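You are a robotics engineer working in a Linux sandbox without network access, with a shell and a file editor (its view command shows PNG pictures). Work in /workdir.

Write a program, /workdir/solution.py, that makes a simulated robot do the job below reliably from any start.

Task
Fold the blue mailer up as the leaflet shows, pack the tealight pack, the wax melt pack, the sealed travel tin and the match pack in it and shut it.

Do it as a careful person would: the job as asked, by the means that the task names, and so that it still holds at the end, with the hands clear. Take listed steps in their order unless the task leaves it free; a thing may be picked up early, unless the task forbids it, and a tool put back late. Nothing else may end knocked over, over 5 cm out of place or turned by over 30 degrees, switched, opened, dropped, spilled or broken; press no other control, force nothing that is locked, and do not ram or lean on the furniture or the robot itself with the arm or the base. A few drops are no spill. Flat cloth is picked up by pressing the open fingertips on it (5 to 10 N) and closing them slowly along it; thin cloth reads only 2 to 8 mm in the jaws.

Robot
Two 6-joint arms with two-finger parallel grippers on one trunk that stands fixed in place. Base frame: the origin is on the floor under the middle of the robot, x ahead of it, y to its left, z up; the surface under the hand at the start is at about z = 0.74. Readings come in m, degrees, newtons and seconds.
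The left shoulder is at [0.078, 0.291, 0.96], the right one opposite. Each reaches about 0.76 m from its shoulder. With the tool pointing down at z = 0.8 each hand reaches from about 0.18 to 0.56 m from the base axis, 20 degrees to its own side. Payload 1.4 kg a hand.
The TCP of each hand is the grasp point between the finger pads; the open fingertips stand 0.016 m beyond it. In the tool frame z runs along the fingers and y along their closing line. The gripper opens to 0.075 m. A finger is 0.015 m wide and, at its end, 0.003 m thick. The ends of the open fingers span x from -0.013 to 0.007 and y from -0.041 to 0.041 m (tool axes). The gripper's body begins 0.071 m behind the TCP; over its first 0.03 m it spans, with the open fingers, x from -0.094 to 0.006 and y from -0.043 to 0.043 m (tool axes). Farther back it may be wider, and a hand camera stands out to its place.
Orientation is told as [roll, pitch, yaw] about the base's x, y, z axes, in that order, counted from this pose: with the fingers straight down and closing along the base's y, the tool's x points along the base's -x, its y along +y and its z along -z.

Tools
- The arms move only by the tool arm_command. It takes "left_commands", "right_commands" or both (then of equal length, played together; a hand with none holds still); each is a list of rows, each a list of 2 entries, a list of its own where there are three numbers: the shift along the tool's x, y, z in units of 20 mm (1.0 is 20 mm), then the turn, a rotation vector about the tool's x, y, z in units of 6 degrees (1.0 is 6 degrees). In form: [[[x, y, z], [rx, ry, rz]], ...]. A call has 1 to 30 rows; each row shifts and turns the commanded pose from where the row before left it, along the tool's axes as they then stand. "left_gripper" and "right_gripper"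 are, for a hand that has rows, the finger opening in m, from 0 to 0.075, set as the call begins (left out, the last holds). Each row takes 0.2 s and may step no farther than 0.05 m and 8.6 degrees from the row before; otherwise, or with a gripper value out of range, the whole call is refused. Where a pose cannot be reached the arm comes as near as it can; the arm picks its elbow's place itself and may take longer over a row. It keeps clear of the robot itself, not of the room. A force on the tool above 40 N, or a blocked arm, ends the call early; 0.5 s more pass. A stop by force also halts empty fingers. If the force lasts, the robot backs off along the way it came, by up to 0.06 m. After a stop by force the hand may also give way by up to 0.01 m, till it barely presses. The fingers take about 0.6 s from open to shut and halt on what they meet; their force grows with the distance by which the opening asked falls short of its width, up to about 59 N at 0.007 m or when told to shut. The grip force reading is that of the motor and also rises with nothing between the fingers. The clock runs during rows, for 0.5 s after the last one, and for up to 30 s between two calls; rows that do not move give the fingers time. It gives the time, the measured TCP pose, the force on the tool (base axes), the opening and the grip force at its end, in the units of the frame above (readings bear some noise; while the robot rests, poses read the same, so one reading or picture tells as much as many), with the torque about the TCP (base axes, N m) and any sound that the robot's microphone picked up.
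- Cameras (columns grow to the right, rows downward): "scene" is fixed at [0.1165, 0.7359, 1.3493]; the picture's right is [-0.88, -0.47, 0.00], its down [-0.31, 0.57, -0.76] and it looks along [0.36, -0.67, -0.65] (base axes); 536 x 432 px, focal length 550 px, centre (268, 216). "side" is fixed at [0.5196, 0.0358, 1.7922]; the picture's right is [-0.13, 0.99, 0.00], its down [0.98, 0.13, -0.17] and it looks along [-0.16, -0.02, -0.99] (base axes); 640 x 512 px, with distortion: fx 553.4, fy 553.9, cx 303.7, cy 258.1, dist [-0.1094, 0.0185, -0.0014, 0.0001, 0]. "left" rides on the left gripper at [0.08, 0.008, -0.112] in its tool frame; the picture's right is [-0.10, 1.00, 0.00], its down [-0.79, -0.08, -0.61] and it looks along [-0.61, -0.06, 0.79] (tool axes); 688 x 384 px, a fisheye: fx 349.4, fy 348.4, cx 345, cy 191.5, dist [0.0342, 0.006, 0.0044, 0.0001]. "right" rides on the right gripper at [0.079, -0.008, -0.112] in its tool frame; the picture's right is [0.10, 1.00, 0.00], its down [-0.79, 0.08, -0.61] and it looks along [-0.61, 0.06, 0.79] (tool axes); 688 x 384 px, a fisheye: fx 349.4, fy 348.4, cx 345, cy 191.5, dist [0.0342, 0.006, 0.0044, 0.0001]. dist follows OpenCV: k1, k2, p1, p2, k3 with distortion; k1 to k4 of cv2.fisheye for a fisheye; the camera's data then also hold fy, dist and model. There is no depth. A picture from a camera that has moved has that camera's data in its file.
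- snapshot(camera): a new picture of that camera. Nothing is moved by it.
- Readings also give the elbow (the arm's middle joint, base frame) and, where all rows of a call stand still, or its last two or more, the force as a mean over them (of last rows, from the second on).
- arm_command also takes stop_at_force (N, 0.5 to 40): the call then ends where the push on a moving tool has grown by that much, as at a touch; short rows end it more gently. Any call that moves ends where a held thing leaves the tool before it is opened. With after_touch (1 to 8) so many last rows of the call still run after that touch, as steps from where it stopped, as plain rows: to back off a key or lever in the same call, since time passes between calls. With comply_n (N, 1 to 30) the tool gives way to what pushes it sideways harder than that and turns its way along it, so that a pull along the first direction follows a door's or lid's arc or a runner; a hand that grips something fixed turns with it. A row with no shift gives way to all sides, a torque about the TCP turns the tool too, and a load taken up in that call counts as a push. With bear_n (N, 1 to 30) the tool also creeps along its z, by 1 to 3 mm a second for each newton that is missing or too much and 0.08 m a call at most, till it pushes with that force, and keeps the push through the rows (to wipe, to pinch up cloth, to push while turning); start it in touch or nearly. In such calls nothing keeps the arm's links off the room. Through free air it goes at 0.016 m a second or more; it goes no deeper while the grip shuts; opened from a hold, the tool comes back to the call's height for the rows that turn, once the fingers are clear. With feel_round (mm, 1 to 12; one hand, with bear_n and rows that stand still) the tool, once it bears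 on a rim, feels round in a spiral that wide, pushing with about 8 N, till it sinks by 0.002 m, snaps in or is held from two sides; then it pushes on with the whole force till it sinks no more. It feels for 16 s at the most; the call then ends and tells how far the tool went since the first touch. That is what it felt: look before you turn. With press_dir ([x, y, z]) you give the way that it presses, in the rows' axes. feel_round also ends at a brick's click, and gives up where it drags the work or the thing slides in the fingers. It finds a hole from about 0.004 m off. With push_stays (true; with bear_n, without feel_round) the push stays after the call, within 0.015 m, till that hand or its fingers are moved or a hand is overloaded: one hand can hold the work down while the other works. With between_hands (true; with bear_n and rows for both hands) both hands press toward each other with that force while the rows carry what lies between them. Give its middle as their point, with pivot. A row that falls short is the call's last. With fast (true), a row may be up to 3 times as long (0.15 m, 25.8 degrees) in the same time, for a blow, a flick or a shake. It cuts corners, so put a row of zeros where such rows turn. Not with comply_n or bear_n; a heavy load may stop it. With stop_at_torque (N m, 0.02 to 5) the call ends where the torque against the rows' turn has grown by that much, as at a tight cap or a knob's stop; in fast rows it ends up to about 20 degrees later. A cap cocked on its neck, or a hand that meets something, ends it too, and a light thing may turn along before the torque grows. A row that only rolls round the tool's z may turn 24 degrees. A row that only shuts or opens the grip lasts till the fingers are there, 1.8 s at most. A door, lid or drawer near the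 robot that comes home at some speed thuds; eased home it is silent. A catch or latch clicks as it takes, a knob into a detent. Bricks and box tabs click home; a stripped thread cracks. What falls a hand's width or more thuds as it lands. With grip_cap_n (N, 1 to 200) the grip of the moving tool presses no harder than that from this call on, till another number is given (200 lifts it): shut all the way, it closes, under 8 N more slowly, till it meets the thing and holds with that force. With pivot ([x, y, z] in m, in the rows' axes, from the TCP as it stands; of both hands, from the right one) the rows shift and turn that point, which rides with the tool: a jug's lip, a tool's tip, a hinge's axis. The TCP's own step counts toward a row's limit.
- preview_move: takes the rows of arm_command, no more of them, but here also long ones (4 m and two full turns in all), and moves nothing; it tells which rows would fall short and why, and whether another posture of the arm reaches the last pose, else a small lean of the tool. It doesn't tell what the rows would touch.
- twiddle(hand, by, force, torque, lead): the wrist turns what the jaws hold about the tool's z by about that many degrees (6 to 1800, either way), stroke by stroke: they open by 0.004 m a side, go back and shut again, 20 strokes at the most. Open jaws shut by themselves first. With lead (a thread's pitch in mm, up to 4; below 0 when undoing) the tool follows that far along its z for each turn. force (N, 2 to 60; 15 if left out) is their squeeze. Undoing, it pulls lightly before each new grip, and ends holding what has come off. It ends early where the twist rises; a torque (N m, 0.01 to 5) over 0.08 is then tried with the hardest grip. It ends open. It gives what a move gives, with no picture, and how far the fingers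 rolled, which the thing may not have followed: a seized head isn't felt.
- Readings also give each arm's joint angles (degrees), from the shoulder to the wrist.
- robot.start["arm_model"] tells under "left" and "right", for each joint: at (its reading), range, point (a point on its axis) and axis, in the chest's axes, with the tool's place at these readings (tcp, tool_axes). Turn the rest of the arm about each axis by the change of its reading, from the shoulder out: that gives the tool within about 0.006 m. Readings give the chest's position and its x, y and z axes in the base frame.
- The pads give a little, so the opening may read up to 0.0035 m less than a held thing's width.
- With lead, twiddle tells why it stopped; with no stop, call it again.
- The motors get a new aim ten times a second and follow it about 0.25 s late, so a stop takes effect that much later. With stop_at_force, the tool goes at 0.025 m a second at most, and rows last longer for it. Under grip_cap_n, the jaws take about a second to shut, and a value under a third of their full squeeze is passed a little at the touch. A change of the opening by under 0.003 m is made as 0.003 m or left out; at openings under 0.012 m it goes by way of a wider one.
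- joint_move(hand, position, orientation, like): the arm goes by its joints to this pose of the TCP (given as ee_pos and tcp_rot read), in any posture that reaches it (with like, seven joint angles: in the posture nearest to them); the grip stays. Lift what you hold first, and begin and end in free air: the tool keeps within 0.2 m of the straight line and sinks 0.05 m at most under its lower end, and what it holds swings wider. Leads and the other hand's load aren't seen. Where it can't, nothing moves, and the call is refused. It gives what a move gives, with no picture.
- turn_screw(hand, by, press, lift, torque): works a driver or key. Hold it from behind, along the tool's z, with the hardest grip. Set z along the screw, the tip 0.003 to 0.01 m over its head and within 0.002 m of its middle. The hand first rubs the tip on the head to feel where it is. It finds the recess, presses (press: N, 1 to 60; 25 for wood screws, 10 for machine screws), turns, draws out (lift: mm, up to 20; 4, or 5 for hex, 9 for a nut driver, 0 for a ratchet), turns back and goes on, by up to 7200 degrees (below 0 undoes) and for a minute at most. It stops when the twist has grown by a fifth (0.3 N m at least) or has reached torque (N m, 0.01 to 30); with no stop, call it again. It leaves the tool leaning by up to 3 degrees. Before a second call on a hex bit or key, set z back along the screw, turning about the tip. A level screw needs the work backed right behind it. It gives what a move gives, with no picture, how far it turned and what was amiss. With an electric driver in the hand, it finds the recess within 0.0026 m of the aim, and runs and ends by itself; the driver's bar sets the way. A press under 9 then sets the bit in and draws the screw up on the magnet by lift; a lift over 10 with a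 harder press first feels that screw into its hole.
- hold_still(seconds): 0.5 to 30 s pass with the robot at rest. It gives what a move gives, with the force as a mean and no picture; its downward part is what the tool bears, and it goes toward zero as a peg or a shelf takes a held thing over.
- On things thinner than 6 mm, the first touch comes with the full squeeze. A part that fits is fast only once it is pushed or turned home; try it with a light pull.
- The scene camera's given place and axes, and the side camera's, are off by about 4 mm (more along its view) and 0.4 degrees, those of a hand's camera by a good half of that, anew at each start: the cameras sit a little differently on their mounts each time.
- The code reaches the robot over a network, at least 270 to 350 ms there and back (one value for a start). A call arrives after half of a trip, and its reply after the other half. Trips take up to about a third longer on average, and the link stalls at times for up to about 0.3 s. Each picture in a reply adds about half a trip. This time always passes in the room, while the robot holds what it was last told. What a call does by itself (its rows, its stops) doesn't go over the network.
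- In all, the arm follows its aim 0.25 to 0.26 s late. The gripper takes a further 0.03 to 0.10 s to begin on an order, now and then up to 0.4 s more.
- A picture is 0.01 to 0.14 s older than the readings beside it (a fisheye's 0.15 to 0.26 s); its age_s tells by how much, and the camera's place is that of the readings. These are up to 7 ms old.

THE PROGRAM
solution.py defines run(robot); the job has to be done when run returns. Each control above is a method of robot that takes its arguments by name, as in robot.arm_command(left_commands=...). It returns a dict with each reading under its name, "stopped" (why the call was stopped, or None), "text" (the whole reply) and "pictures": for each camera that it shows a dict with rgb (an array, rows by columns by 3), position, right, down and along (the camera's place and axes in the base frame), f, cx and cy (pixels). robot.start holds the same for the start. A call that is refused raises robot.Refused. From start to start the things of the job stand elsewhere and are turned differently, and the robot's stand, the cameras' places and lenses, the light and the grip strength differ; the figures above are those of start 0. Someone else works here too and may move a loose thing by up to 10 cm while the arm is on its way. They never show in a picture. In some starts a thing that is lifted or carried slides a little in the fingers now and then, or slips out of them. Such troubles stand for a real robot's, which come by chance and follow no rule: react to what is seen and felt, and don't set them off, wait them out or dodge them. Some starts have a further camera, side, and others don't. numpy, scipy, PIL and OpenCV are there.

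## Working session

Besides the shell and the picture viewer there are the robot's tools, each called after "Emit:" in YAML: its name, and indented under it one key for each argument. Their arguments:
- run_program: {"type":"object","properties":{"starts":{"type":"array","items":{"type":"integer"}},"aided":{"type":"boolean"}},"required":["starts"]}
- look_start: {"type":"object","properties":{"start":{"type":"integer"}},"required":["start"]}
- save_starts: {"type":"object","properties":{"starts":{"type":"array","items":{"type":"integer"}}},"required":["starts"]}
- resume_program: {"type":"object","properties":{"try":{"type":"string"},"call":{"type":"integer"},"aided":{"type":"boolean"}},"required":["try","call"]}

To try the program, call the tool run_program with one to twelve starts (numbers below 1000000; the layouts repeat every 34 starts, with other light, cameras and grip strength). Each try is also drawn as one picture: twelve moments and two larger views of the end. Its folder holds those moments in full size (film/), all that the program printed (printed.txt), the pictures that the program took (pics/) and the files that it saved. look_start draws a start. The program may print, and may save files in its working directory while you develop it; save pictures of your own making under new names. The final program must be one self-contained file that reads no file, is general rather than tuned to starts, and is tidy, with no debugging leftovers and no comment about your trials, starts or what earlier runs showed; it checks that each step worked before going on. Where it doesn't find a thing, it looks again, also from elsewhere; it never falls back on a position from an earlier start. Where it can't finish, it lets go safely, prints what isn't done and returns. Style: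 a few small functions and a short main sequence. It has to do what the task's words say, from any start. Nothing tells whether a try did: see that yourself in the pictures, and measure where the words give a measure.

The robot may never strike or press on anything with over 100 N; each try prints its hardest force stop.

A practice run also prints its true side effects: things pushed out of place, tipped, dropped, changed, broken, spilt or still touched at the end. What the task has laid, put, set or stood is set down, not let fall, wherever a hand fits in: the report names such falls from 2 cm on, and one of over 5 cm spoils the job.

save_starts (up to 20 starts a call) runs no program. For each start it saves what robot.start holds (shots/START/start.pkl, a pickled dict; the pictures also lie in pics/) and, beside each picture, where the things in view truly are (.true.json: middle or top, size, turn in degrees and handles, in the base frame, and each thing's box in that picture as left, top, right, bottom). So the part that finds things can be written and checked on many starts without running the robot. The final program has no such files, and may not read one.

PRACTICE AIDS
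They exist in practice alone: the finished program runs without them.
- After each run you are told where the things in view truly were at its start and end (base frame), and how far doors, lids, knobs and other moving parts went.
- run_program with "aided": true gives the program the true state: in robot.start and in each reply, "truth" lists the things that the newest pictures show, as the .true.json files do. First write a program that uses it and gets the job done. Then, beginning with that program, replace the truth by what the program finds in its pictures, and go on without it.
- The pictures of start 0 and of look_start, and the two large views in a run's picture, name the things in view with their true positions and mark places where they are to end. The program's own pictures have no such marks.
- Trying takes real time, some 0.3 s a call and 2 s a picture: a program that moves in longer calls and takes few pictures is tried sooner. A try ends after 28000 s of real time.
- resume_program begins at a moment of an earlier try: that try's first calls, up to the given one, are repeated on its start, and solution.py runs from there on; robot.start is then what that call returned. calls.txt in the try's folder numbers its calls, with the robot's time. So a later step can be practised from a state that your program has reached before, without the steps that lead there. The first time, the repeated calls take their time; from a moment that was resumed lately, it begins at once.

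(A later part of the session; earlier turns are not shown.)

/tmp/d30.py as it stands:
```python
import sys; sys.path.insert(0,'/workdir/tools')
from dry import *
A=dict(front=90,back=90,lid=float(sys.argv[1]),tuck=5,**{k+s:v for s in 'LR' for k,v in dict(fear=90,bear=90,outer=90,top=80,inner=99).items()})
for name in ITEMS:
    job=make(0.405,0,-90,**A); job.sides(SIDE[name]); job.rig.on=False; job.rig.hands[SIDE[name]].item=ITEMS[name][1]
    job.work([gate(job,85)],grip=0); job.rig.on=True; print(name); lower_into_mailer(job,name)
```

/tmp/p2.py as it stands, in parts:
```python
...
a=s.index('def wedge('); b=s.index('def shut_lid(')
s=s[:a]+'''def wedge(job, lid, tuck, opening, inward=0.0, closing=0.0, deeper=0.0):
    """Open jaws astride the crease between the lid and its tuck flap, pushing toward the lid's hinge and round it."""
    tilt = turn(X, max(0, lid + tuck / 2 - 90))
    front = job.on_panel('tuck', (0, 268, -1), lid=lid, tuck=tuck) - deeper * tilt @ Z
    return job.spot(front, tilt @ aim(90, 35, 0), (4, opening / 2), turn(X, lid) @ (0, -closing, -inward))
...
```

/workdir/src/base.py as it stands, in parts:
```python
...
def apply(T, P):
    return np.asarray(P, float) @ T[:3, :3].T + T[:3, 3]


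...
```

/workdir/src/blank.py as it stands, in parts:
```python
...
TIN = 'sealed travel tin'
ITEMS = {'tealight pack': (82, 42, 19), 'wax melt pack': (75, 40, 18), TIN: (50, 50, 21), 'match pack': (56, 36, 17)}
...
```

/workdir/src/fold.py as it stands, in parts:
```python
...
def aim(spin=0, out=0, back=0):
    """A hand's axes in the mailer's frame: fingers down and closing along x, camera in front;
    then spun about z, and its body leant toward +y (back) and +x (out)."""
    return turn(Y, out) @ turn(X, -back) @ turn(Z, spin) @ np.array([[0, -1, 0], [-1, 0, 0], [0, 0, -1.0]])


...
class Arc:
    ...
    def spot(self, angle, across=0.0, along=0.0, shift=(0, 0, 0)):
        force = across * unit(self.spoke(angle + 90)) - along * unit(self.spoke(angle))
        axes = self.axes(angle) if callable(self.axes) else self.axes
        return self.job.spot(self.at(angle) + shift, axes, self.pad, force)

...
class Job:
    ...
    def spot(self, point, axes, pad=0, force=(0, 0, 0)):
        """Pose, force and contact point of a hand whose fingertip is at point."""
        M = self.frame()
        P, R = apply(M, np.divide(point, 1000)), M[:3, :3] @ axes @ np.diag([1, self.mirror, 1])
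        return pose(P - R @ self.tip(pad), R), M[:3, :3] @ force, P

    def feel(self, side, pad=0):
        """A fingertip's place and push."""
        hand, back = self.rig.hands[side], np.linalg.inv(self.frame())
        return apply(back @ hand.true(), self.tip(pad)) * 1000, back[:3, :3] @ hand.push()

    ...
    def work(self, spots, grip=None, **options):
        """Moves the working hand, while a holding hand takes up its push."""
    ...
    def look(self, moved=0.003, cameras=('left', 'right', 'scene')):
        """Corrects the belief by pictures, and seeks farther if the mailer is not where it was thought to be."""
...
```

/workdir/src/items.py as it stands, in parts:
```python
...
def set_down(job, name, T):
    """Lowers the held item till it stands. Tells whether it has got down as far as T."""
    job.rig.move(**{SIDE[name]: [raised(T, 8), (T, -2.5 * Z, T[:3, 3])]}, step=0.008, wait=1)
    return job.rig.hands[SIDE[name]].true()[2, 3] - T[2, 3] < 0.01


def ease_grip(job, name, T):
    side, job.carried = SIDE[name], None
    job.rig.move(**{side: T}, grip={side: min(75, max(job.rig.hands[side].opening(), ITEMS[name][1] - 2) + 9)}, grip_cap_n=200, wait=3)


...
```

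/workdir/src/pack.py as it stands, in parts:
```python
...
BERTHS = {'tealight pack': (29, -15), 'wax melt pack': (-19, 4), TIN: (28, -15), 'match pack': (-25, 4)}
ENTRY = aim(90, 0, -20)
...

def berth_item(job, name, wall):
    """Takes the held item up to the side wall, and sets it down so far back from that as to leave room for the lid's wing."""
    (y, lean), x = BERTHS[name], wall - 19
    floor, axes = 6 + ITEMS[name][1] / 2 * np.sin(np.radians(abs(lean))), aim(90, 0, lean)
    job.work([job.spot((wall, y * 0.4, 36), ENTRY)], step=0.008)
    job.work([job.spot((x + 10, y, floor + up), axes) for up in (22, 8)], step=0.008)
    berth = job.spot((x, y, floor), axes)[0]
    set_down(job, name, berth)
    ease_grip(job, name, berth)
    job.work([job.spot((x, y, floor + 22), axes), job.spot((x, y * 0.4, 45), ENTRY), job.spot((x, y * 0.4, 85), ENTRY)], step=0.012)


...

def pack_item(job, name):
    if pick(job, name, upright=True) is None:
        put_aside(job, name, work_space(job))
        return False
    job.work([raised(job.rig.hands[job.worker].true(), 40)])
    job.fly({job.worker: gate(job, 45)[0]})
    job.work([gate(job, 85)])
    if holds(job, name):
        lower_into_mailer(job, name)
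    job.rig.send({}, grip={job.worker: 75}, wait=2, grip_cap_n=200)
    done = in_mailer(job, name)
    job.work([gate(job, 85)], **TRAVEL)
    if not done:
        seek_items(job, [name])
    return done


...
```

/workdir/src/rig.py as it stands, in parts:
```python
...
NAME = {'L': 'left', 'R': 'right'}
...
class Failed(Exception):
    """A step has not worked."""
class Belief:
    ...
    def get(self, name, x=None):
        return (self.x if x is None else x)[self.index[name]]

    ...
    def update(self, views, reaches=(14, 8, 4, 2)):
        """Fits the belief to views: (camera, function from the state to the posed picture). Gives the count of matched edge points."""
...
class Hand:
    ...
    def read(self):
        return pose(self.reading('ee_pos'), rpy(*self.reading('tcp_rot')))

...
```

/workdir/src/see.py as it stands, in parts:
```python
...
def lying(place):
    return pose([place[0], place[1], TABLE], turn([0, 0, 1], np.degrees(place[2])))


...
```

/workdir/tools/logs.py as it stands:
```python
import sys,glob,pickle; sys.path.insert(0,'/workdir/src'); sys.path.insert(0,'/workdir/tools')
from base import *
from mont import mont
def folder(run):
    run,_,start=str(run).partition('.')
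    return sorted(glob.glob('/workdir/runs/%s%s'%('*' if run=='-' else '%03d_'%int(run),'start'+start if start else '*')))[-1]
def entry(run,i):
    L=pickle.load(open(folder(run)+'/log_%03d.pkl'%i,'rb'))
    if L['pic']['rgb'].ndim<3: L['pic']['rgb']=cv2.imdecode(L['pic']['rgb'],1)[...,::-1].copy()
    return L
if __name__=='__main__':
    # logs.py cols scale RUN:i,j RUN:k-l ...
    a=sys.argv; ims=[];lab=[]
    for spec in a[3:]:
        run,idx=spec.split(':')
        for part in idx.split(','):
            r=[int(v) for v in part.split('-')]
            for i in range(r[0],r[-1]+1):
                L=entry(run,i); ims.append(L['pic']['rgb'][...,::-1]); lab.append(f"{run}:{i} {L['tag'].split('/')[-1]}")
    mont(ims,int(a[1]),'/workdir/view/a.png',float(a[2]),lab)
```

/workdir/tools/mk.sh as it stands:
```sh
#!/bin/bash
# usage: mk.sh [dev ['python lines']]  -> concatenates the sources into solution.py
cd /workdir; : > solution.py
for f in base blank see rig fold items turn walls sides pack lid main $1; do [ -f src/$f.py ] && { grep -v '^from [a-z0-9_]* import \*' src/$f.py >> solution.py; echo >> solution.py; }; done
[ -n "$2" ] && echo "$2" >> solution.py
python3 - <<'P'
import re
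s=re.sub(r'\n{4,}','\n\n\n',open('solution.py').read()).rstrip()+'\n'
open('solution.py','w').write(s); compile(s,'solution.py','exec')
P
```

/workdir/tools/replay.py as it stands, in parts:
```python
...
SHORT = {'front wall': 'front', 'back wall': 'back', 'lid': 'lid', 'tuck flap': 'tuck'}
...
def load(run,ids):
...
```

View /workdir/view/a.png

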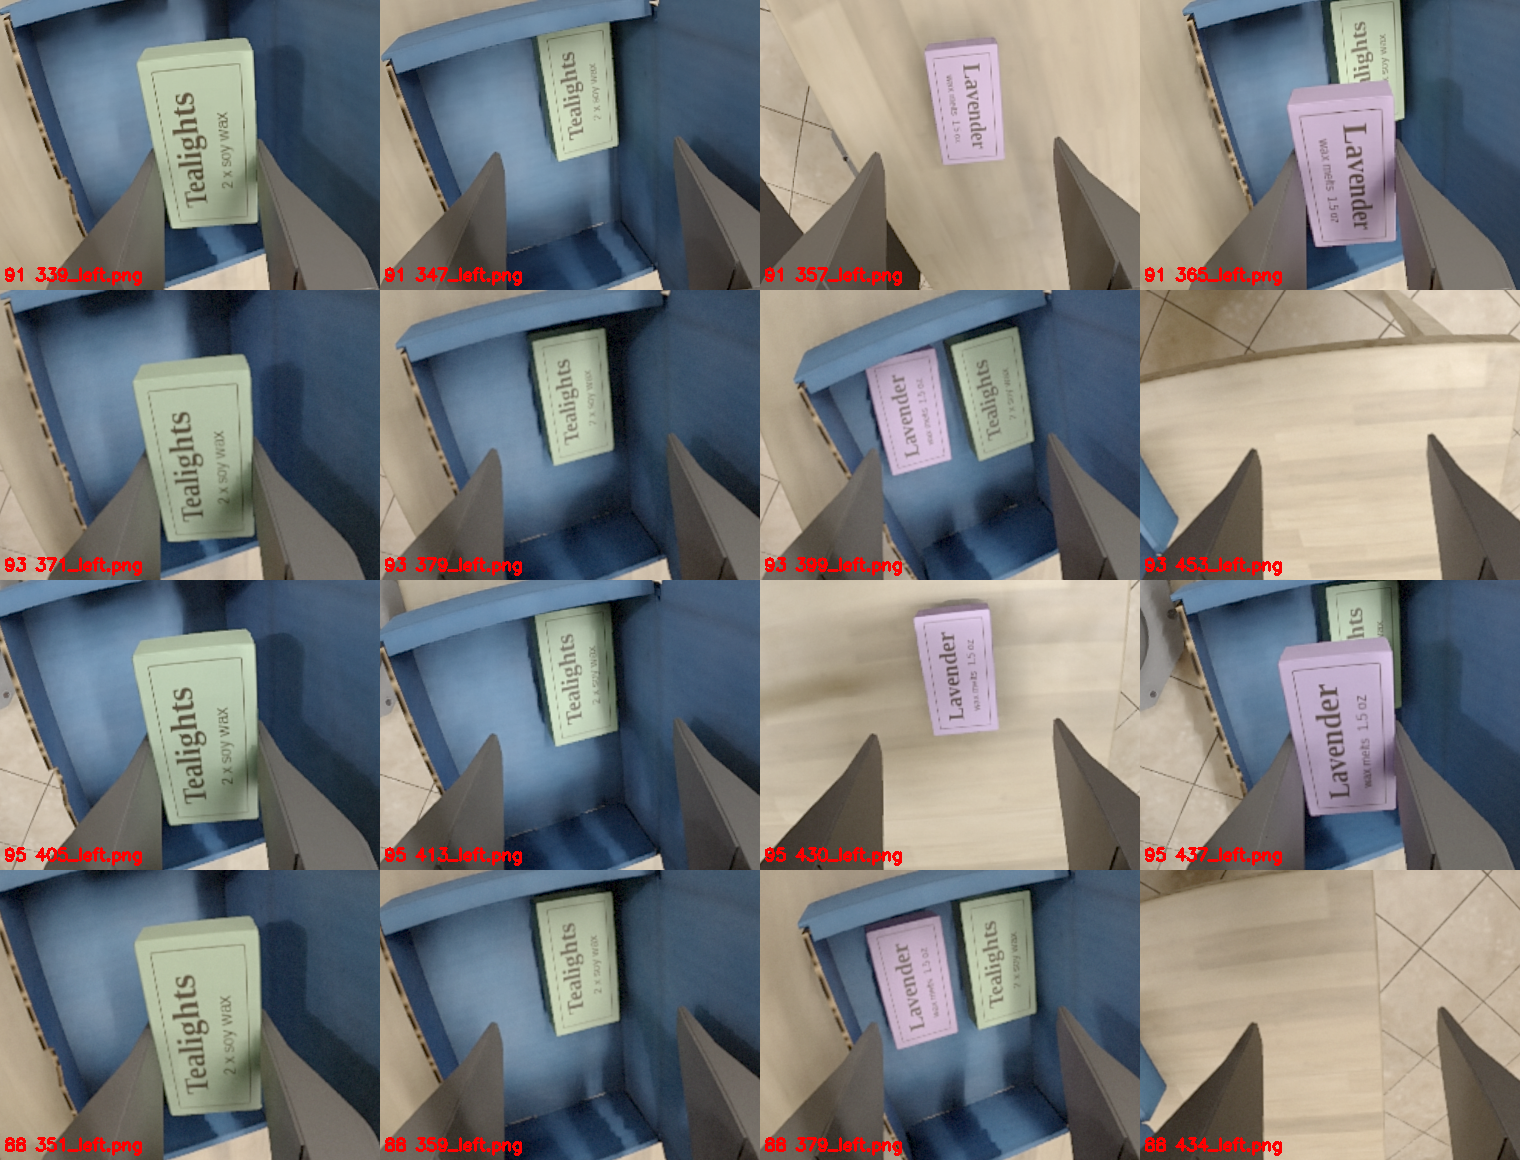

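```bash
cd /workdir && cat > /tmp/shift.py <<'P'
import sys,re; sys.path.insert(0,'/workdir/tools')
from replay import *
for d in sorted(glob.glob('/workdir/runs/0%s_start*'%sys.argv[1])):
    fs=sorted(glob.glob(d+'/log_*.pkl'))[80:]; names=list(ITEMS); k=0; E=None; o=''; A={}
    for f in fs:
        L=pickle.load(open(f,'rb')); T={t['name']:t for t in L['truth'] or []}
        A.update({SHORT[n[12:]]:t['now'] for n,t in T.items() if n[12:] in SHORT and 'now' in t})
        if 'lower_into' in L['tag'] and 'blue mailer' in T: E=T; A0=dict(A)
        if ('in_mailer' in L['tag'] or 'lies' in L['tag']) and E and k<4 and L['cam']!='scene':
            n=names[k]; k+=1; m0,m=E['blue mailer'],T['blue mailer']; E=None
            M0,M=[lying([*a['centre'][:2],np.radians(a['yaw'])]) for a in (m0,m)]; D=np.linalg.inv(M0)@M
            p=apply(np.linalg.inv(M),T[n]['centre'])*1000
            o+=' | lid%3.0f/%3.0f>%3.0f d(%3.0f%3.0f%3.0f) x%3.0f'%(A0.get('back',0),A0.get('lid',0),A.get('lid',0),D[0,3]*1000,D[1,3]*1000,m['yaw']-m0['yaw'],abs(p[0]))
    print(d.split('start')[1],o)
P
python3 /tmp/shift.py '7[89]'
```

```text
61  | lid 89/  0> -2 d(  2  2  1) x 32 | lid 89/ -2> -2 d(  1  3  1) x 31 | lid 89/ -2> -2 d(  0  0  0) x 42 | lid 89/ -2> -2 d(  1 -3 -1) x 38
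68  | lid 90/  0> -2 d(  0  2  0) x 30 | lid 90/ -2> -2 d(  2  5  2) x 37 | lid 89/ -2> -2 d(  0  1  0) x 43 | lid 89/ -2> -2 d(  1 -2 -1) x 41
69  | lid 90/ -0> -2 d( -0  1  0) x 26 | lid 90/ -2> -2 d(  1  0  1) x 27 | lid 89/ -2> -3 d(  0  2  1) x 43 | lid 89/ -3> -2 d(  0  0 -1) x 42
70  | lid 89/  5>  3 d( -3 13  6) x 25 | lid 89/  3>  1 d(  2 10  8) x 36 | lid 89/  1>  1 d( -1  0  0) x 41 | lid 89/  1>  0 d(  0 -2 -2) x 39
71  | lid 89/  0> -3 d(  0  2  0) x 33 | lid 89/ -3> -3 d(  2  4  2) x 35 | lid 89/ -3> -3 d(  0  2  0) x 40 | lid 89/ -3> -3 d( -0 -1 -1) x 35
72  | lid 89/  1>  1 d(  5  8  6) x 36 | lid 89/  1> -3 d(  0  4  1) x 32 | lid 89/ -3> -3 d(  0  1  0) x 42 | lid 89/ -3> -3 d(  0  1  0) x 41
73  | lid 89/  4>  1 d(  3  6  3) x 33 | lid 89/  1>  1 d(  4  9  6) x 39 | lid 89/  1>  1 d(  0  3 -1) x 43 | lid 89/  1> -1 d( -1  2 -1) x 39
74  | lid 89/  0> -2 d(  1  5  1) x 28 | lid 89/ -2> -2 d(  3  8  4) x 32 | lid 89/ -2> -2 d(  0  0  0) x 41 | lid 89/ -2> -2 d(  1 -1 -2) x 39
75  | lid 89/  4>  0 d( -2  5  3) x 26 | lid 89/  0>  0 d(  1  4  1) x 27 | lid 89/  0>  0 d(  0  1  1) x 41 | lid 89/  0> -0 d( -0 -1 -2) x 42
76 
77  | lid 89/  0> -3 d(  0  2  0) x 29 | lid 89/ -3> -3 d(  2  4  2) x 29 | lid 89/ -3> -3 d(  0  2  1) x 41 | lid 89/ -3> -3 d(  0  0  0) x 38
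78  | lid 89/  0> -2 d(  1  1  0) x 29 | lid 89/ -2> -2 d(  3  5  3) x 31 | lid 89/ -2> -2 d(  0  1  0) x 43 | lid 89/ -2> -2 d(  0  0 -1) x 40
68  | lid 89/  1> -3 d(  0  2 -1) x 33 | lid 89/ -3> -4 d(  1  3  2) x 39 | lid 89/ -4> -4 d(  0  2  0) x 44 | lid 89/ -4> -4 d( -0 -1 -1) x 37
72  | lid 89/  2> -3 d(  0  5  1) x 33 | lid 89/ -3> -2 d(  2  5  3) x 35 | lid 89/ -2> -3 d(  0  0  0) x 44 | lid 89/ -3> -2 d(  0  1 -1) x 42
76  | lid 89/  0> -2 d(  2  6  1) x 33 | lid 89/ -2> -2 d(  2  7  3) x 34 | lid 89/ -2> -2 d( -1  4  0) x 41 | lid 89/ -2> -2 d( -0 -1 -1) x 39
79  | lid 89/  2> -1 d(  1  2  1) x 31 | lid 89/ -1> -1 d(  2  3  2) x 30 | lid 89/ -1> -1 d(  0  1  0) x 40 | lid 89/ -1> -1 d( -0 -1  0) x 37
80  | lid 89/  0> -2 d(  1  2  1) x 27 | lid 89/ -2> -2 d(  1  3  1) x 33 | lid 89/ -2> -2 d(  0  2  1) x 43 | lid 89/ -2> -2 d(  1 -2 -1) x 41
81  | lid 89/  4>  3 d(  2 12  7) x 29 | lid 89/  3> -0 d(  2  5  2) x 28 | lid 89/ -0> -0 d( -1  2  0) x 39 | lid 89/ -0> -0 d( -0 -1 -1) x 40
82  | lid 89/  0> -2 d(  1  1  1) x 29 | lid 89/ -2> -2 d(  3  8  4) x 35 | lid 89/ -2> -2 d(  0  0  0) x 43 | lid 89/ -2> -2 d( -0 -1 -1) x 39
83  | lid 89/  0> -3 d(  0  3  0) x 30 | lid 89/ -3> -3 d(  2  6  3) x 33 | lid 89/ -3> -3 d(  0  2  0) x 45 | lid 89/ -3> -3 d(  0  1 -1) x 45
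84  | lid 90/  1> -2 d(  0  1  0) x 28 | lid 90/ -2> -3 d(  0  2  1) x 26 | lid 89/ -3> -3 d(  0  0  0) x 42 | lid 89/ -3> -3 d(  0  0  0) x 39
85  | lid 89/  0> -2 d(  2  3  2) x 32 | lid 89/ -2> -2 d(  1  3  1) x 28 | lid 89/ -2> -3 d(  0  2  0) x 40 | lid 89/ -3> -2 d( -1 -1  0) x 40
86  | lid 89/  0> -2 d(  1  0  1) x 22 | lid 89/ -2> -2 d(  1  3  1) x 29 | lid 89/ -2> -3 d(  0  3 -1) x 43 | lid 89/ -3> -2 d(  0  0  0) x 42
87  | lid 89/  5>  2 d( -3  7  3) x 25 | lid 89/  2>  0 d(  0  2  1) x 29 | lid 89/  0>  0 d(  1  2  1) x 46 | lid 89/  0>  0 d( -0  0 -1) x 43
```

```bash
cd /workdir && python3 - <<'P'
s=open('/workdir/src/pack.py').read()
a=s.index('BERTHS'); b=s.index('ENTRY =')
s=s[:a]+"BERTHS = {'tealight pack': (22, 22, 30, -15), 'wax melt pack': (24, 24, -19, 4), TIN: (58, 42, 28, -15), 'match pack': (55, 39, -25, 4)}\n"+s[b:]
a=s.index('def berth_item'); b=s.index('def pack_item(')
s=s[:a]+'''def berth_item(job, name):
    """Brings the held item down, and slides it up to its neighbour: the lid's wings need room along the side walls."""
    out, x, y, lean = BERTHS[name]
    floor, axes = 6 + ITEMS[name][1] / 2 * np.sin(np.radians(abs(lean))), aim(90, 0, lean)
    job.work([job.spot((out, y, floor + 22), axes)], step=0.008)
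    job.work([job.spot((out, y, floor + 8), axes)], step=0.008)
    berth = job.spot((x, y, floor), axes)[0]
    set_down(job, name, berth)
    ease_grip(job, name, berth)
    job.work([job.spot((x, y, floor + 22), axes), job.spot((x, y * 0.4, 45), ENTRY), job.spot((x, y * 0.4, 85), ENTRY)], step=0.012)


def lower_into_mailer(job, name):
    """Lowers the held item near the middle, with the hand leant away from the lid."""
    y = BERTHS[name][2] * 0.4
    for x in 57 - ITEMS[name][0] / 2 - np.array([0, 8, 16]):
        job.work([job.spot((x, y, 85), ENTRY)])
        job.look(0.006, (NAME[job.worker], 'scene'))
        job.work([job.spot((x, y, 36), ENTRY)], step=0.012)
        if job.feel(job.worker)[0][2] < 46:
            return berth_item(job, name)
    raise Failed('the %s catches on a wall' % name)


'''+s[b:]
open('/workdir/src/pack.py','w').write(s)
P
python3 /tmp/d30.py 0 | cut -c1-200 | grep -v "^ [23]"; tools/mk.sh dev 'DEV.retry=True'
```

```text
tealight pack
 4 berth_item:22 L back:f=5(@0) L lid:f=0(@0) L lid:rail=7(@0) L tuck:j6=0(@0) L wingR:rail=11(@0)
 5 berth_item:23 L back:f=5(@0) L base:f=10(@0) L lid:f=0(@0) L lid:j6=9(@0) L lid:rail=7(@0) L tuck:j6=0(@0) L wingR:rail=11(@0)
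 6 set_down:118 L back:f=5(@0) L base:f=2(@1) L lid:f=0(@0) L lid:j6=4(@1) L lid:rail=7(@0) L tuck:j6=0(@0) L wingR:j6=11(@1) L wingR:rail=11(@0)
 7 ease_grip:124 L back:f=1(@0) L base:f=1(@0) L lid:f=0(@0) L lid:j6=4(@0) L lid:rail=7(@0) L tuck:j6=0(@0) L wingR:j6=11(@0) L wingR:rail=11(@0)
 8 berth_item:27 L back:f=1(@0) L lid:f=0(@0) L lid:rail=7(@0) L tuck:j6=0(@0) L wingR:rail=11(@0)
wax melt pack
 4 berth_item:22 L front:f=10(@0) L lid:j6=2(@0) L tuck:j56=0(@0) L tuck:j6=0(@0)
 5 berth_item:23 L base:f=11(@0) L front:f=8(@0) L lid:j6=0(@0) L tuck:j56=1(@0) L tuck:j6=0(@0) L wingR:j6=10(@0)
 6 set_down:118 L base:f=3(@1) L front:f=5(@1) L lid:j6=0(@0) L tuck:j56=1(@0) L tuck:j6=0(@0) L wingR:j6=10(@0)
 7 ease_grip:124 L base:f=2(@0) L front:f=1(@0) L lid:j6=0(@0) L tuck:j56=2(@0) L tuck:j6=0(@0) L wingR:j6=10(@0)
 8 berth_item:27 L front:f=8(@0) L lid:j6=2(@0) L tuck:j56=0(@0) L tuck:j6=0(@0)
sealed travel tin
 4 berth_item:22 R back:f=3(@0) R lid:f=0(@0) R lid:rail=9(@0) R tuck:j6=0(@0)
 5 berth_item:23 R back:f=3(@0) R base:f=10(@0) R lid:f=0(@0) R lid:j6=11(@0) R lid:rail=9(@0) R tuck:j6=0(@0)
 6 set_down:118 R back:f=3(@0) R base:f=2(@1) R lid:f=0(@0) R lid:j6=5(@1) R lid:rail=9(@0) R tuck:j6=0(@0)
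 7 ease_grip:124 R back:f=0(@0) R base:f=1(@0) R lid:f=0(@0) R lid:j6=5(@0) R lid:rail=9(@0) R tuck:j6=0(@0)
 8 berth_item:27 R back:f=0(@0) R lid:f=0(@0) R lid:rail=9(@0) R tuck:j6=0(@0)
match pack
 4 berth_item:22 R front:f=8(@0) R lid:j6=4(@0) R tuck:j56=5(@0) R tuck:j6=0(@0)
 5 berth_item:23 R base:f=11(@0) R front:f=4(@0) R lid:j6=0(@0) R tuck:j56=6(@0) R tuck:j6=0(@0)
 6 set_down:118 R base:f=3(@1) R front:f=1(@1) R lid:j6=0(@0) R tuck:j56=7(@0) R tuck:j6=0(@0)
 7 ease_grip:124 R base:f=2(@0) R front:f=0(@0) R lid:j6=0(@0) R tuck:j56=8(@0) R tuck:j6=0(@0)
 8 berth_item:27 R front:f=4(@0) R lid:j6=5(@0) R tuck:j56=6(@0) R tuck:j6=0(@0)
```

Emit:
run_program:
  starts: [91,93,95,70,73,81,72,100,101,102,103,104]
  aided: true

```text
start 91: the program ran to its end; ended at 898 s after 477 calls; force stops 0; side effects: none; picture: runs/083_start91/film.png
truly, at the start (base frame, m): blue mailer middle [0.432, -0.011, 0.741], turned -21.0 degrees; tealight pack middle [0.401, 0.392, 0.749], turned -154.0 degrees; blue mailer inside top [0.434, -0.007, 0.743], turned -21.0 degrees; wax melt pack middle [0.31, 0.289, 0.749], turned -103.0 degrees; sealed travel tin middle [0.303, -0.325, 0.75], turned -39.0 degrees; match pack middle [0.367, -0.197, 0.748], turned -7.0 degrees; blue mailer left lid wing middle [0.397, 0.19, 0.741], turned to 0.0 degrees (shut 90.0, open 0.0); blue mailer front wall middle [0.401, -0.093, 0.741], turned to 0.0 degrees (shut 90.0, open 0.0); blue mailer left back ear middle [0.354, 0.111, 0.741], turned to 0.0 degrees (shut 90.0, open 0.0); blue mailer left front ear middle [0.293, -0.051, 0.741], turned to -0.0 degrees (shut 90.0, open 0.0); blue mailer right front ear middle [0.51, -0.133, 0.741], turned to -0.0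 degrees (shut 90.0, open 0.0); blue mailer lid middle [0.494, 0.152, 0.741], turned to -0.0 degrees (shut 90.0, open 0.0); blue mailer left wall top middle [0.287, 0.044, 0.741], turned to 0.0 degrees (shut 90.0, open 0.0); blue mailer left inner wall middle [0.257, 0.055, 0.741], turned to 0.0 degrees (shut 90.0, open 0.0); blue mailer left outer wall middle [0.317, 0.032, 0.741], turned to -0.0 degrees (shut 90.0, open 0.0); blue mailer back wall middle [0.463, 0.072, 0.741], turned to -0.0 degrees (shut 90.0, open 0.0)
truly, at the end (base frame, m): blue votive cup middle [0.34, -0.51, 0.766], turned -90.0 degrees; white votive cup middle [0.44, -0.51, 0.766], turned -90.0 degrees; blue mailer left wall top middle [0.414, 0.093, 0.8], turned to 80.6 degrees (shut 90.0, open 0.0); blue mailer right wall top middle [0.418, -0.088, 0.8], turned to 80.7 degrees (shut 90.0, open 0.0); blue mailer left outer wall middle [0.414, 0.096, 0.771], turned to 89.6 degrees (shut 90.0, open 0.0); blue mailer left inner wall middle [0.414, 0.089, 0.772], turned to 98.6 degrees (shut 90.0, open 0.0); blue mailer right outer wall middle [0.418, -0.091, 0.771], turned to 89.6 degrees (shut 90.0, open 0.0); blue mailer right inner wall middle [0.418, -0.084, 0.772], turned to 98.5 degrees (shut 90.0, open 0.0); blue mailer right lid wing middle [0.418, -0.078, 0.776], turned to 92.8 degrees (shut 90.0, open 0.0); green votive cup middle [0.34, -0.61, 0.766], turned -90.0 degrees; red votive cup middle [0.44, -0.61, 0.766], turned -90.0 degrees; blue mailer front wall middle [0.356, 0.001, 0.77], turned to 89.1 degrees (shut 90.0, open 0.0); blue mailer lid middle [0.416, 0.003, 0.797], turned to 91.0 degrees (shut 90.0, open 0.0); blue mailer back wall middle [0.474, 0.004, 0.771],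 turned to 91.3 degrees (shut 90.0, open 0.0)
truly, parts that move: blue mailer left lid wing turns from 90 (shut) to 0 (open) degrees: 0 at the start, -0.3 to 172 on the way, 93.2 at the end; blue mailer front wall turns from 90 (shut) to 0 (open) degrees: 0 at the start, 0 to 146.4 on the way, 89.1 at the end; blue mailer left back ear turns from 90 (shut) to 0 (open) degrees: 0 at the start, -47.2 to 172 on the way, 89.5 at the end; blue mailer left front ear turns from 90 (shut) to 0 (open) degrees: -0 at the start, -27.4 to 165.6 on the way, 89.5 at the end; blue mailer right front ear turns from 90 (shut) to 0 (open) degrees: -0 at the start, -27.4 to 167.5 on the way, 89.5 at the end; blue mailer lid turns from 90 (shut) to 0 (open) degrees: -0 at the start, -16.4 to 91 on the way, 91 at the end; blue mailer left wall top turns from 90 (shut) to 0 (open) degrees: 0 at the start, 0 to 98.9 on the way, 80.6 at the end; blue mailer left inner wall turns from 90 (shut) to 0 (open) degrees: 0 at the start, 0 to 111.1 on the way, 98.6 at the end
END 892.8

start 93: the program ran to its end; ended at 1027 s after 584 calls; force stops 0; side effects: none; picture: runs/083_start93/film.png
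truly, at the start (base frame, m): blue mailer middle [0.457, 0.11, 0.741], turned -88.0 degrees; tealight pack middle [0.566, 0.313, 0.749], turned 149.0 degrees; blue mailer inside top [0.461, 0.11, 0.743], turned -88.0 degrees; wax melt pack middle [0.371, 0.403, 0.749], turned 166.0 degrees; sealed travel tin middle [0.634, -0.186, 0.75], turned -155.0 degrees; match pack middle [0.487, -0.231, 0.748], turned -86.0 degrees; blue mailer left front ear middle [0.366, 0.223, 0.741], turned to -0.0 degrees (shut 90.0, open 0.0); blue mailer front wall middle [0.369, 0.107, 0.741], turned to 0.0 degrees (shut 90.0, open 0.0); blue mailer left outer wall middle [0.453, 0.233, 0.741], turned to -0.0 degrees (shut 90.0, open 0.0); blue mailer left wall top middle [0.452, 0.265, 0.741], turned to 0.0 degrees (shut 90.0, open 0.0); blue votive cup middle [0.44, -0.46, 0.766], turned -90.0 degrees; blue mailer left inner wall middle [0.45, 0.297, 0.741], turned to 0.0 degrees (shut 90.0, open 0.0); green votive cup middle [0.44, -0.56, 0.766], turned -90.0 degrees; blue mailer left back ear middle [0.54, 0.229, 0.741], turned to 0.0 degrees (shut 90.0, open 0.0); blue mailer right front ear middle [0.375, -0.009, 0.741], turned to -0.0 degrees (shut 90.0, open 0.0); blue mailer back wall middle [0.545, 0.113, 0.741], turned to -0.0 degrees (shut 90.0, open 0.0)
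truly, at the end (base frame, m): blue votive cup middle [0.44, -0.46, 0.766], turned -90.0 degrees; blue mailer left wall top middle [0.421, 0.104, 0.8], turned to 80.4 degrees (shut 90.0, open 0.0); blue mailer left outer wall middle [0.421, 0.108, 0.771], turned to 89.6 degrees (shut 90.0, open 0.0); blue mailer right wall top middle [0.417, -0.076, 0.8], turned to 81.0 degrees (shut 90.0, open 0.0); blue mailer left inner wall middle [0.421, 0.1, 0.772], turned to 98.8 degrees (shut 90.0, open 0.0); blue mailer right outer wall middle [0.417, -0.079, 0.771], turned to 89.6 degrees (shut 90.0, open 0.0); blue mailer right inner wall middle [0.417, -0.072, 0.772], turned to 98.2 degrees (shut 90.0, open 0.0); blue mailer right lid wing middle [0.418, -0.067, 0.776], turned to 91.6 degrees (shut 90.0, open 0.0); green votive cup middle [0.44, -0.56, 0.766], turned -90.0 degrees; white votive cup middle [0.54, -0.46, 0.766], turned -90.0 degrees; blue mailer front wall middle [0.36, 0.015, 0.77], turned to 89.6 degrees (shut 90.0, open 0.0); blue mailer lid middle [0.42, 0.014, 0.797], turned to 91.5 degrees (shut 90.0, open 0.0); red votive cup middle [0.54, -0.56, 0.766], turned -90.0 degrees
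truly, parts that move: blue mailer left front ear turns from 90 (shut) to 0 (open) degrees: -0 at the start, -21.7 to 166.3 on the way, 89.5 at the end; blue mailer front wall turns from 90 (shut) to 0 (open) degrees: 0 at the start, 0 to 144.6 on the way, 89.6 at the end; blue mailer left outer wall turns from 90 (shut) to 0 (open) degrees: -0 at the start, -0 to 90.6 on the way, 89.6 at the end; blue mailer left wall top turns from 90 (shut) to 0 (open) degrees: 0 at the start, 0 to 98.5 on the way, 80.4 at the end; blue mailer left inner wall turns from 90 (shut) to 0 (open) degrees: 0 at the start, 0 to 111 on the way, 98.8 at the end; blue mailer left back ear turns from 90 (shut) to 0 (open) degrees: 0 at the start, -31.6 to 172 on the way, 89.5 at the end; blue mailer right front ear turns from 90 (shut) to 0 (open) degrees: -0 at the start, -21.7 to 166.7 on the way, 89.8 at the end; blue mailer back wall turns from 90 (shut) to 0 (open) degrees: -0 at the start, -0 to 147.8 on the way, 91.3 at the end
retry at 960 c545: the lid does not stay shut
retry at 991 c563: the lid does not stay shut
END 1021.8

start 95: the program ran to its end; ended at 1006 s after 563 calls; force stops 0; side effects: none; picture: runs/083_start95/film.png
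truly, at the start (base frame, m): blue mailer middle [0.465, -0.037, 0.741], turned -107.0 degrees; tealight pack middle [0.529, 0.236, 0.749], turned -172.0 degrees; blue mailer inside top [0.469, -0.038, 0.743], turned -107.0 degrees; wax melt pack middle [0.635, 0.189, 0.749], turned -111.0 degrees; sealed travel tin middle [0.582, -0.395, 0.75], turned -132.0 degrees; match pack middle [0.583, -0.275, 0.748], turned -89.0 degrees; blue mailer right front ear middle [0.348, -0.122, 0.741], turned to -0.0 degrees (shut 90.0, open 0.0); blue mailer right wall top middle [0.419, -0.185, 0.741], turned to 0.0 degrees (shut 90.0, open 0.0); blue mailer right outer wall middle [0.429, -0.154, 0.741], turned to -0.0 degrees (shut 90.0, open 0.0); blue mailer right inner wall middle [0.41, -0.215, 0.741], turned to 0.0 degrees (shut 90.0, open 0.0); blue mailer right back ear middle [0.513, -0.174, 0.741], turned to 0.0 degrees (shut 90.0, open 0.0); blue mailer front wall middle [0.382, -0.011, 0.741], turned to 0.0 degrees (shut 90.0, open 0.0); blue mailer back wall middle [0.549, -0.064, 0.741], turned to -0.0 degrees (shut 90.0, open 0.0); blue mailer right lid wing middle [0.602, -0.188, 0.741], turned to 0.0 degrees (shut 90.0, open 0.0); blue mailer left front ear middle [0.417, 0.099, 0.741], turned to -0.0 degrees (shut 90.0, open 0.0); blue mailer left outer wall middle [0.502, 0.08, 0.741], turned to -0.0 degrees (shut 90.0, open 0.0)
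truly, at the end (base frame, m): blue mailer middle [0.418, 0.007, 0.741], turned -90.0 degrees; blue mailer left wall top middle [0.418, 0.097, 0.8], turned to 80.6 degrees (shut 90.0, open 0.0); blue mailer left outer wall middle [0.418, 0.101, 0.771], turned to 89.6 degrees (shut 90.0, open 0.0); blue mailer left inner wall middle [0.418, 0.094, 0.772], turned to 98.6 degrees (shut 90.0, open 0.0); blue mailer right wall top middle [0.418, -0.083, 0.8], turned to 80.7 degrees (shut 90.0, open 0.0); blue mailer left lid wing middle [0.418, 0.088, 0.776], turned to 92.3 degrees (shut 90.0, open 0.0); blue mailer right outer wall middle [0.418, -0.086, 0.771], turned to 89.6 degrees (shut 90.0, open 0.0); blue mailer right inner wall middle [0.418, -0.079, 0.772], turned to 98.5 degrees (shut 90.0, open 0.0); blue mailer right lid wing middle [0.418, -0.074, 0.776], turned to 91.4 degrees (shut 90.0, open 0.0); blue votive cup middle [0.49, -0.56, 0.766], turned -90.0 degrees; blue mailer front wall middle [0.359, 0.007, 0.77], turned to 89.2 degrees (shut 90.0, open 0.0); blue mailer lid middle [0.419, 0.007, 0.797], turned to 91.0 degrees (shut 90.0, open 0.0); blue mailer back wall middle [0.477, 0.007, 0.771], turned to 91.3 degrees (shut 90.0, open 0.0); white votive cup middle [0.59, -0.56, 0.766], turned -90.0 degrees; green votive cup middle [0.49, -0.66, 0.766], turned -90.0 degrees
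truly, parts that move: blue mailer right front ear turns from 90 (shut) to 0 (open) degrees: -0 at the start, -25.1 to 166.1 on the way, 89.5 at the end; blue mailer right wall top turns from 90 (shut) to 0 (open) degrees: 0 at the start, 0 to 98.3 on the way, 80.7 at the end; blue mailer right outer wall turns from 90 (shut) to 0 (open) degrees: -0 at the start, -0.5 to 90.6 on the way, 89.6 at the end; blue mailer right inner wall turns from 90 (shut) to 0 (open) degrees: 0 at the start, 0 to 111.5 on the way, 98.5 at the end; blue mailer right back ear turns from 90 (shut) to 0 (open) degrees: 0 at the start, -34.2 to 171.9 on the way, 89.5 at the end; blue mailer front wall turns from 90 (shut) to 0 (open) degrees: 0 at the start, 0 to 145.6 on the way, 89.2 at the end; blue mailer back wall turns from 90 (shut) to 0 (open) degrees: -0 at the start, -0 to 148.3 on the way, 91.3 at the end; blue mailer right lid wing turns from 90 (shut) to 0 (open) degrees: 0 at the start, -0.1 to 172 on the way, 91.4 at the end
END 1001.2

start 70: the program ran to its end; ended at 915 s after 509 calls; force stops 0; side effects: none; picture: runs/083_start70/film.png
truly, at the start (base frame, m): blue mailer middle [0.312, -0.066, 0.741], turned -109.0 degrees; tealight pack middle [0.271, 0.24, 0.749], turned -80.0 degrees; blue mailer inside top [0.316, -0.068, 0.743], turned -109.0 degrees; wax melt pack middle [0.51, 0.255, 0.749], turned -26.0 degrees; sealed travel tin middle [0.272, -0.382, 0.75], turned -158.0 degrees; match pack middle [0.598, -0.283, 0.748], turned -77.0 degrees; blue mailer right back ear middle [0.356, -0.204, 0.741], turned to 0.0 degrees (shut 90.0, open 0.0); blue mailer right lid wing middle [0.445, -0.221, 0.741], turned to 0.0 degrees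 (shut 90.0, open 0.0); blue mailer right wall top middle [0.262, -0.213, 0.741], turned to 0.0 degrees (shut 90.0, open 0.0); blue mailer right inner wall middle [0.252, -0.243, 0.741], turned to 0.0 degrees (shut 90.0, open 0.0); blue mailer right outer wall middle [0.272, -0.182, 0.741], turned to -0.0 degrees (shut 90.0, open 0.0); blue mailer back wall middle [0.395, -0.095, 0.741], turned to -0.0 degrees (shut 90.0, open 0.0); blue mailer lid middle [0.477, -0.123, 0.741], turned to -0.0 degrees (shut 90.0, open 0.0); blue mailer left front ear middle [0.267, 0.072, 0.741], turned to -0.0 degrees (shut 90.0, open 0.0); blue mailer right front ear middle [0.192, -0.148, 0.741], turned to -0.0 degrees (shut 90.0, open 0.0); blue mailer left outer wall middle [0.351, 0.05, 0.741], turned to -0.0 degrees (shut 90.0, open 0.0)
truly, at the end (base frame, m): blue mailer left wall top middle [0.405, 0.102, 0.8], turned to 80.8 degrees (shut 90.0, open 0.0); blue mailer left outer wall middle [0.405, 0.105, 0.771], turned to 89.6 degrees (shut 90.0, open 0.0); blue mailer right wall top middle [0.398, -0.078, 0.8], turned to 81.1 degrees (shut 90.0, open 0.0); blue mailer left inner wall middle [0.405, 0.098, 0.772], turned to 98.4 degrees (shut 90.0, open 0.0); blue mailer right outer wall middle [0.398, -0.082, 0.771], turned to 89.6 degrees (shut 90.0, open 0.0); blue mailer right inner wall middle [0.398, -0.074, 0.772], turned to 98.1 degrees (shut 90.0, open 0.0); blue mailer right lid wing middle [0.398, -0.07, 0.776], turned to 91.3 degrees (shut 90.0, open 0.0); blue votive cup middle [0.34, -0.61, 0.766], turned -90.0 degrees; blue mailer front wall middle [0.342, 0.014, 0.77], turned to 89.3 degrees (shut 90.0, open 0.0); blue mailer tuck flap middle [0.345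, 0.014, 0.769], turned to 88.4 degrees (shut 90.0, open 0.0); blue mailer lid middle [0.402, 0.012, 0.797], turned to 91.2 degrees (shut 90.0, open 0.0); white votive cup middle [0.44, -0.61, 0.766], turned -90.0 degrees; blue mailer back wall middle [0.46, 0.01, 0.771], turned to 91.1 degrees (shut 90.0, open 0.0); green votive cup middle [0.34, -0.71, 0.766], turned -90.0 degrees; red votive cup middle [0.44, -0.71, 0.766], turned -90.0 degrees
truly, parts that move: blue mailer right back ear turns from 90 (shut) to 0 (open) degrees: 0 at the start, -27.9 to 170 on the way, 89.5 at the end; blue mailer right lid wing turns from 90 (shut) to 0 (open) degrees: 0 at the start, 0 to 172 on the way, 91.3 at the end; blue mailer right wall top turns from 90 (shut) to 0 (open) degrees: 0 at the start, 0 to 98.7 on the way, 81.1 at the end; blue mailer right inner wall turns from 90 (shut) to 0 (open) degrees: 0 at the start, 0 to 111.2 on the way, 98.1 at the end; blue mailer right outer wall turns from 90 (shut) to 0 (open) degrees: -0 at the start, -0 to 90.7 on the way, 89.6 at the end; blue mailer back wall turns from 90 (shut) to 0 (open) degrees: -0 at the start, -0 to 146.8 on the way, 91.1 at the end; blue mailer lid turns from 90 (shut) to 0 (open) degrees: -0 at the start, -8.6 to 91.2 on the way, 91.2 at the end; blue mailer left front ear turns from 90 (shut) to 0 (open) degrees: -0 at the start, -27.8 to 165.9 on the way, 89.5 at the end
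END 910.0

start 73: the program ran to its end; ended at 896 s after 500 calls; force stops 0; side effects: none; picture: runs/083_start73/film.png
truly, at the start (base frame, m): blue mailer middle [0.448, 0.083, 0.741], turned -98.0 degrees; tealight pack middle [0.516, 0.392, 0.749], turned -166.0 degrees; blue mailer inside top [0.452, 0.082, 0.743], turned -98.0 degrees; wax melt pack middle [0.364, 0.372, 0.749], turned -122.0 degrees; sealed travel tin middle [0.518, -0.335, 0.75], turned -115.0 degrees; match pack middle [0.423, -0.184, 0.748], turned 142.0 degrees; blue votive cup middle [0.44, -0.46, 0.766], turned -90.0 degrees; blue mailer left front ear middle [0.378, 0.21, 0.741], turned to -0.0 degrees (shut 90.0, open 0.0); blue mailer front wall middle [0.361, 0.095, 0.741], turned to 0.0 degrees (shut 90.0, open 0.0); green votive cup middle [0.44, -0.56, 0.766], turned -90.0 degrees; blue mailer left outer wall middle [0.465, 0.204, 0.741], turned to -0.0 degrees (shut 90.0, open 0.0); blue mailer left wall top middle [0.469, 0.236, 0.741], turned to 0.0 degrees (shut 90.0, open 0.0); white votive cup middle [0.54, -0.46, 0.766], turned -90.0 degrees; blue mailer right front ear middle [0.347, -0.02, 0.741], turned to -0.0 degrees (shut 90.0, open 0.0); blue mailer left inner wall middle [0.473, 0.268, 0.741], turned to 0.0 degrees (shut 90.0, open 0.0); red votive cup middle [0.54, -0.56, 0.766], turned -90.0 degrees
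truly, at the end (base frame, m): blue votive cup middle [0.44, -0.46, 0.766], turned -90.0 degrees; blue mailer left wall top middle [0.412, 0.095, 0.8], turned to 80.6 degrees (shut 90.0, open 0.0); blue mailer right wall top middle [0.413, -0.085, 0.8], turned to 82.6 degrees (shut 90.0, open 0.0); blue mailer left outer wall middle [0.412, 0.098, 0.771], turned to 89.6 degrees (shut 90.0, open 0.0); blue mailer right outer wall middle [0.413, -0.089, 0.771], turned to 89.6 degrees (shut 90.0, open 0.0); blue mailer left inner wall middle [0.412, 0.091, 0.772], turned to 98.6 degrees (shut 90.0, open 0.0); blue mailer right inner wall middle [0.413, -0.082, 0.772], turned to 96.6 degrees (shut 90.0, open 0.0); blue mailer right lid wing middle [0.413, -0.077, 0.776], turned to 90.9 degrees (shut 90.0, open 0.0); green votive cup middle [0.44, -0.56, 0.766], turned -90.0 degrees; white votive cup middle [0.54, -0.46, 0.766], turned -90.0 degrees; blue mailer front wall middle [0.353, 0.005, 0.77], turned to 89.2 degrees (shut 90.0, open 0.0); blue mailer tuck flap middle [0.356, 0.005, 0.769], turned to 88.5 degrees (shut 90.0, open 0.0); blue mailer lid middle [0.413, 0.005, 0.797], turned to 91.1 degrees (shut 90.0, open 0.0); red votive cup middle [0.54, -0.56, 0.766], turned -90.0 degrees; blue mailer back wall middle [0.471, 0.005, 0.771], turned to 91.2 degrees (shut 90.0, open 0.0)
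truly, parts that move: blue mailer left front ear turns from 90 (shut) to 0 (open) degrees: -0 at the start, -29 to 166.5 on the way, 89.5 at the end; blue mailer front wall turns from 90 (shut) to 0 (open) degrees: 0 at the start, 0 to 147.4 on the way, 89.2 at the end; blue mailer left outer wall turns from 90 (shut) to 0 (open) degrees: -0 at the start, -0 to 90.6 on the way, 89.6 at the end; blue mailer left wall top turns from 90 (shut) to 0 (open) degrees: 0 at the start, 0 to 99 on the way, 80.6 at the end; blue mailer right front ear turns from 90 (shut) to 0 (open) degrees: -0 at the start, -29 to 166.1 on the way, 89.5 at the end; blue mailer left inner wall turns from 90 (shut) to 0 (open) degrees: 0 at the start, 0 to 110.3 on the way, 98.6 at the end; blue mailer right inner wall turns from 90 (shut) to 0 (open) degrees: 0 at the start, 0 to 110 on the way, 96.6 at the end; blue mailer right wall top turns from 90 (shut) to 0 (open) degrees: 0 at the start, 0 to 98.7 on the way, 82.6 at the end
END 890.7

start 81: the program ran to its end; ended at 885 s after 491 calls; force stops 0; side effects: none; picture: runs/083_start81/film.png
truly, at the start (base frame, m): blue mailer middle [0.372, -0.021, 0.741], turned -80.0 degrees; tealight pack middle [0.356, 0.316, 0.749], turned 169.0 degrees; blue mailer inside top [0.376, -0.02, 0.743], turned -80.0 degrees; wax melt pack middle [0.514, 0.308, 0.749], turned 70.0 degrees; sealed travel tin middle [0.486, -0.4, 0.75], turned -78.0 degrees; match pack middle [0.567, -0.309, 0.748], turned -77.0 degrees; blue votive cup middle [0.39, -0.51, 0.766], turned -90.0 degrees; blue mailer left outer wall middle [0.352, 0.1, 0.741], turned to -0.0 degrees (shut 90.0, open 0.0); blue mailer left wall top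 middle [0.346, 0.132, 0.741], turned to 0.0 degrees (shut 90.0, open 0.0); blue mailer left front ear middle [0.267, 0.079, 0.741], turned to -0.0 degrees (shut 90.0, open 0.0); blue mailer left inner wall middle [0.341, 0.163, 0.741], turned to 0.0 degrees (shut 90.0, open 0.0); green votive cup middle [0.39, -0.61, 0.766], turned -90.0 degrees; blue mailer left back ear middle [0.438, 0.108, 0.741], turned to 0.0 degrees (shut 90.0, open 0.0); blue mailer front wall middle [0.286, -0.036, 0.741], turned to 0.0 degrees (shut 90.0, open 0.0); white votive cup middle [0.49, -0.51, 0.766], turned -90.0 degrees; blue mailer back wall middle [0.459, -0.006, 0.741], turned to -0.0 degrees (shut 90.0, open 0.0)
truly, at the end (base frame, m): blue votive cup middle [0.39, -0.51, 0.766], turned -90.0 degrees; blue mailer left wall top middle [0.422, 0.101, 0.8], turned to 80.8 degrees (shut 90.0, open 0.0); blue mailer right wall top middle [0.414, -0.079, 0.8], turned to 83.3 degrees (shut 90.0, open 0.0); blue mailer left outer wall middle [0.422, 0.105, 0.771], turned to 89.6 degrees (shut 90.0, open 0.0); blue mailer left inner wall middle [0.422, 0.097, 0.772], turned to 98.4 degrees (shut 90.0, open 0.0); blue mailer right outer wall middle [0.414, -0.082, 0.771], turned to 89.6 degrees (shut 90.0, open 0.0); blue mailer right inner wall middle [0.414, -0.075, 0.772], turned to 96.0 degrees (shut 90.0, open 0.0); blue mailer right lid wing middle [0.414, -0.07, 0.776], turned to 91.0 degrees (shut 90.0, open 0.0); white votive cup middle [0.49, -0.51, 0.766], turned -90.0 degrees; green votive cup middle [0.39, -0.61, 0.766], turned -90.0 degrees; blue mailer front wall middle [0.358, 0.014, 0.77], turned to 89.1 degrees (shut 90.0, open 0.0); blue mailer tuck flap middle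 [0.361, 0.014, 0.769], turned to 88.6 degrees (shut 90.0, open 0.0); blue mailer lid middle [0.418, 0.011, 0.797], turned to 91.0 degrees (shut 90.0, open 0.0); red votive cup middle [0.49, -0.61, 0.766], turned -90.0 degrees; blue mailer back wall middle [0.476, 0.009, 0.771], turned to 91.3 degrees (shut 90.0, open 0.0)
truly, parts that move: blue mailer left outer wall turns from 90 (shut) to 0 (open) degrees: -0 at the start, -0 to 90.6 on the way, 89.6 at the end; blue mailer left wall top turns from 90 (shut) to 0 (open) degrees: 0 at the start, 0 to 99 on the way, 80.8 at the end; blue mailer left front ear turns from 90 (shut) to 0 (open) degrees: -0 at the start, -28.4 to 166.2 on the way, 89.5 at the end; blue mailer left inner wall turns from 90 (shut) to 0 (open) degrees: 0 at the start, 0 to 112 on the way, 98.4 at the end; blue mailer left back ear turns from 90 (shut) to 0 (open) degrees: 0 at the start, -40.6 to 172 on the way, 89.6 at the end; blue mailer front wall turns from 90 (shut) to 0 (open) degrees: 0 at the start, 0 to 147.3 on the way, 89.1 at the end; blue mailer back wall turns from 90 (shut) to 0 (open) degrees: -0 at the start, -0 to 149.9 on the way, 91.3 at the end; blue mailer right inner wall turns from 90 (shut) to 0 (open) degrees: 0 at the start, 0 to 111 on the way, 96 at the end
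END 880.0

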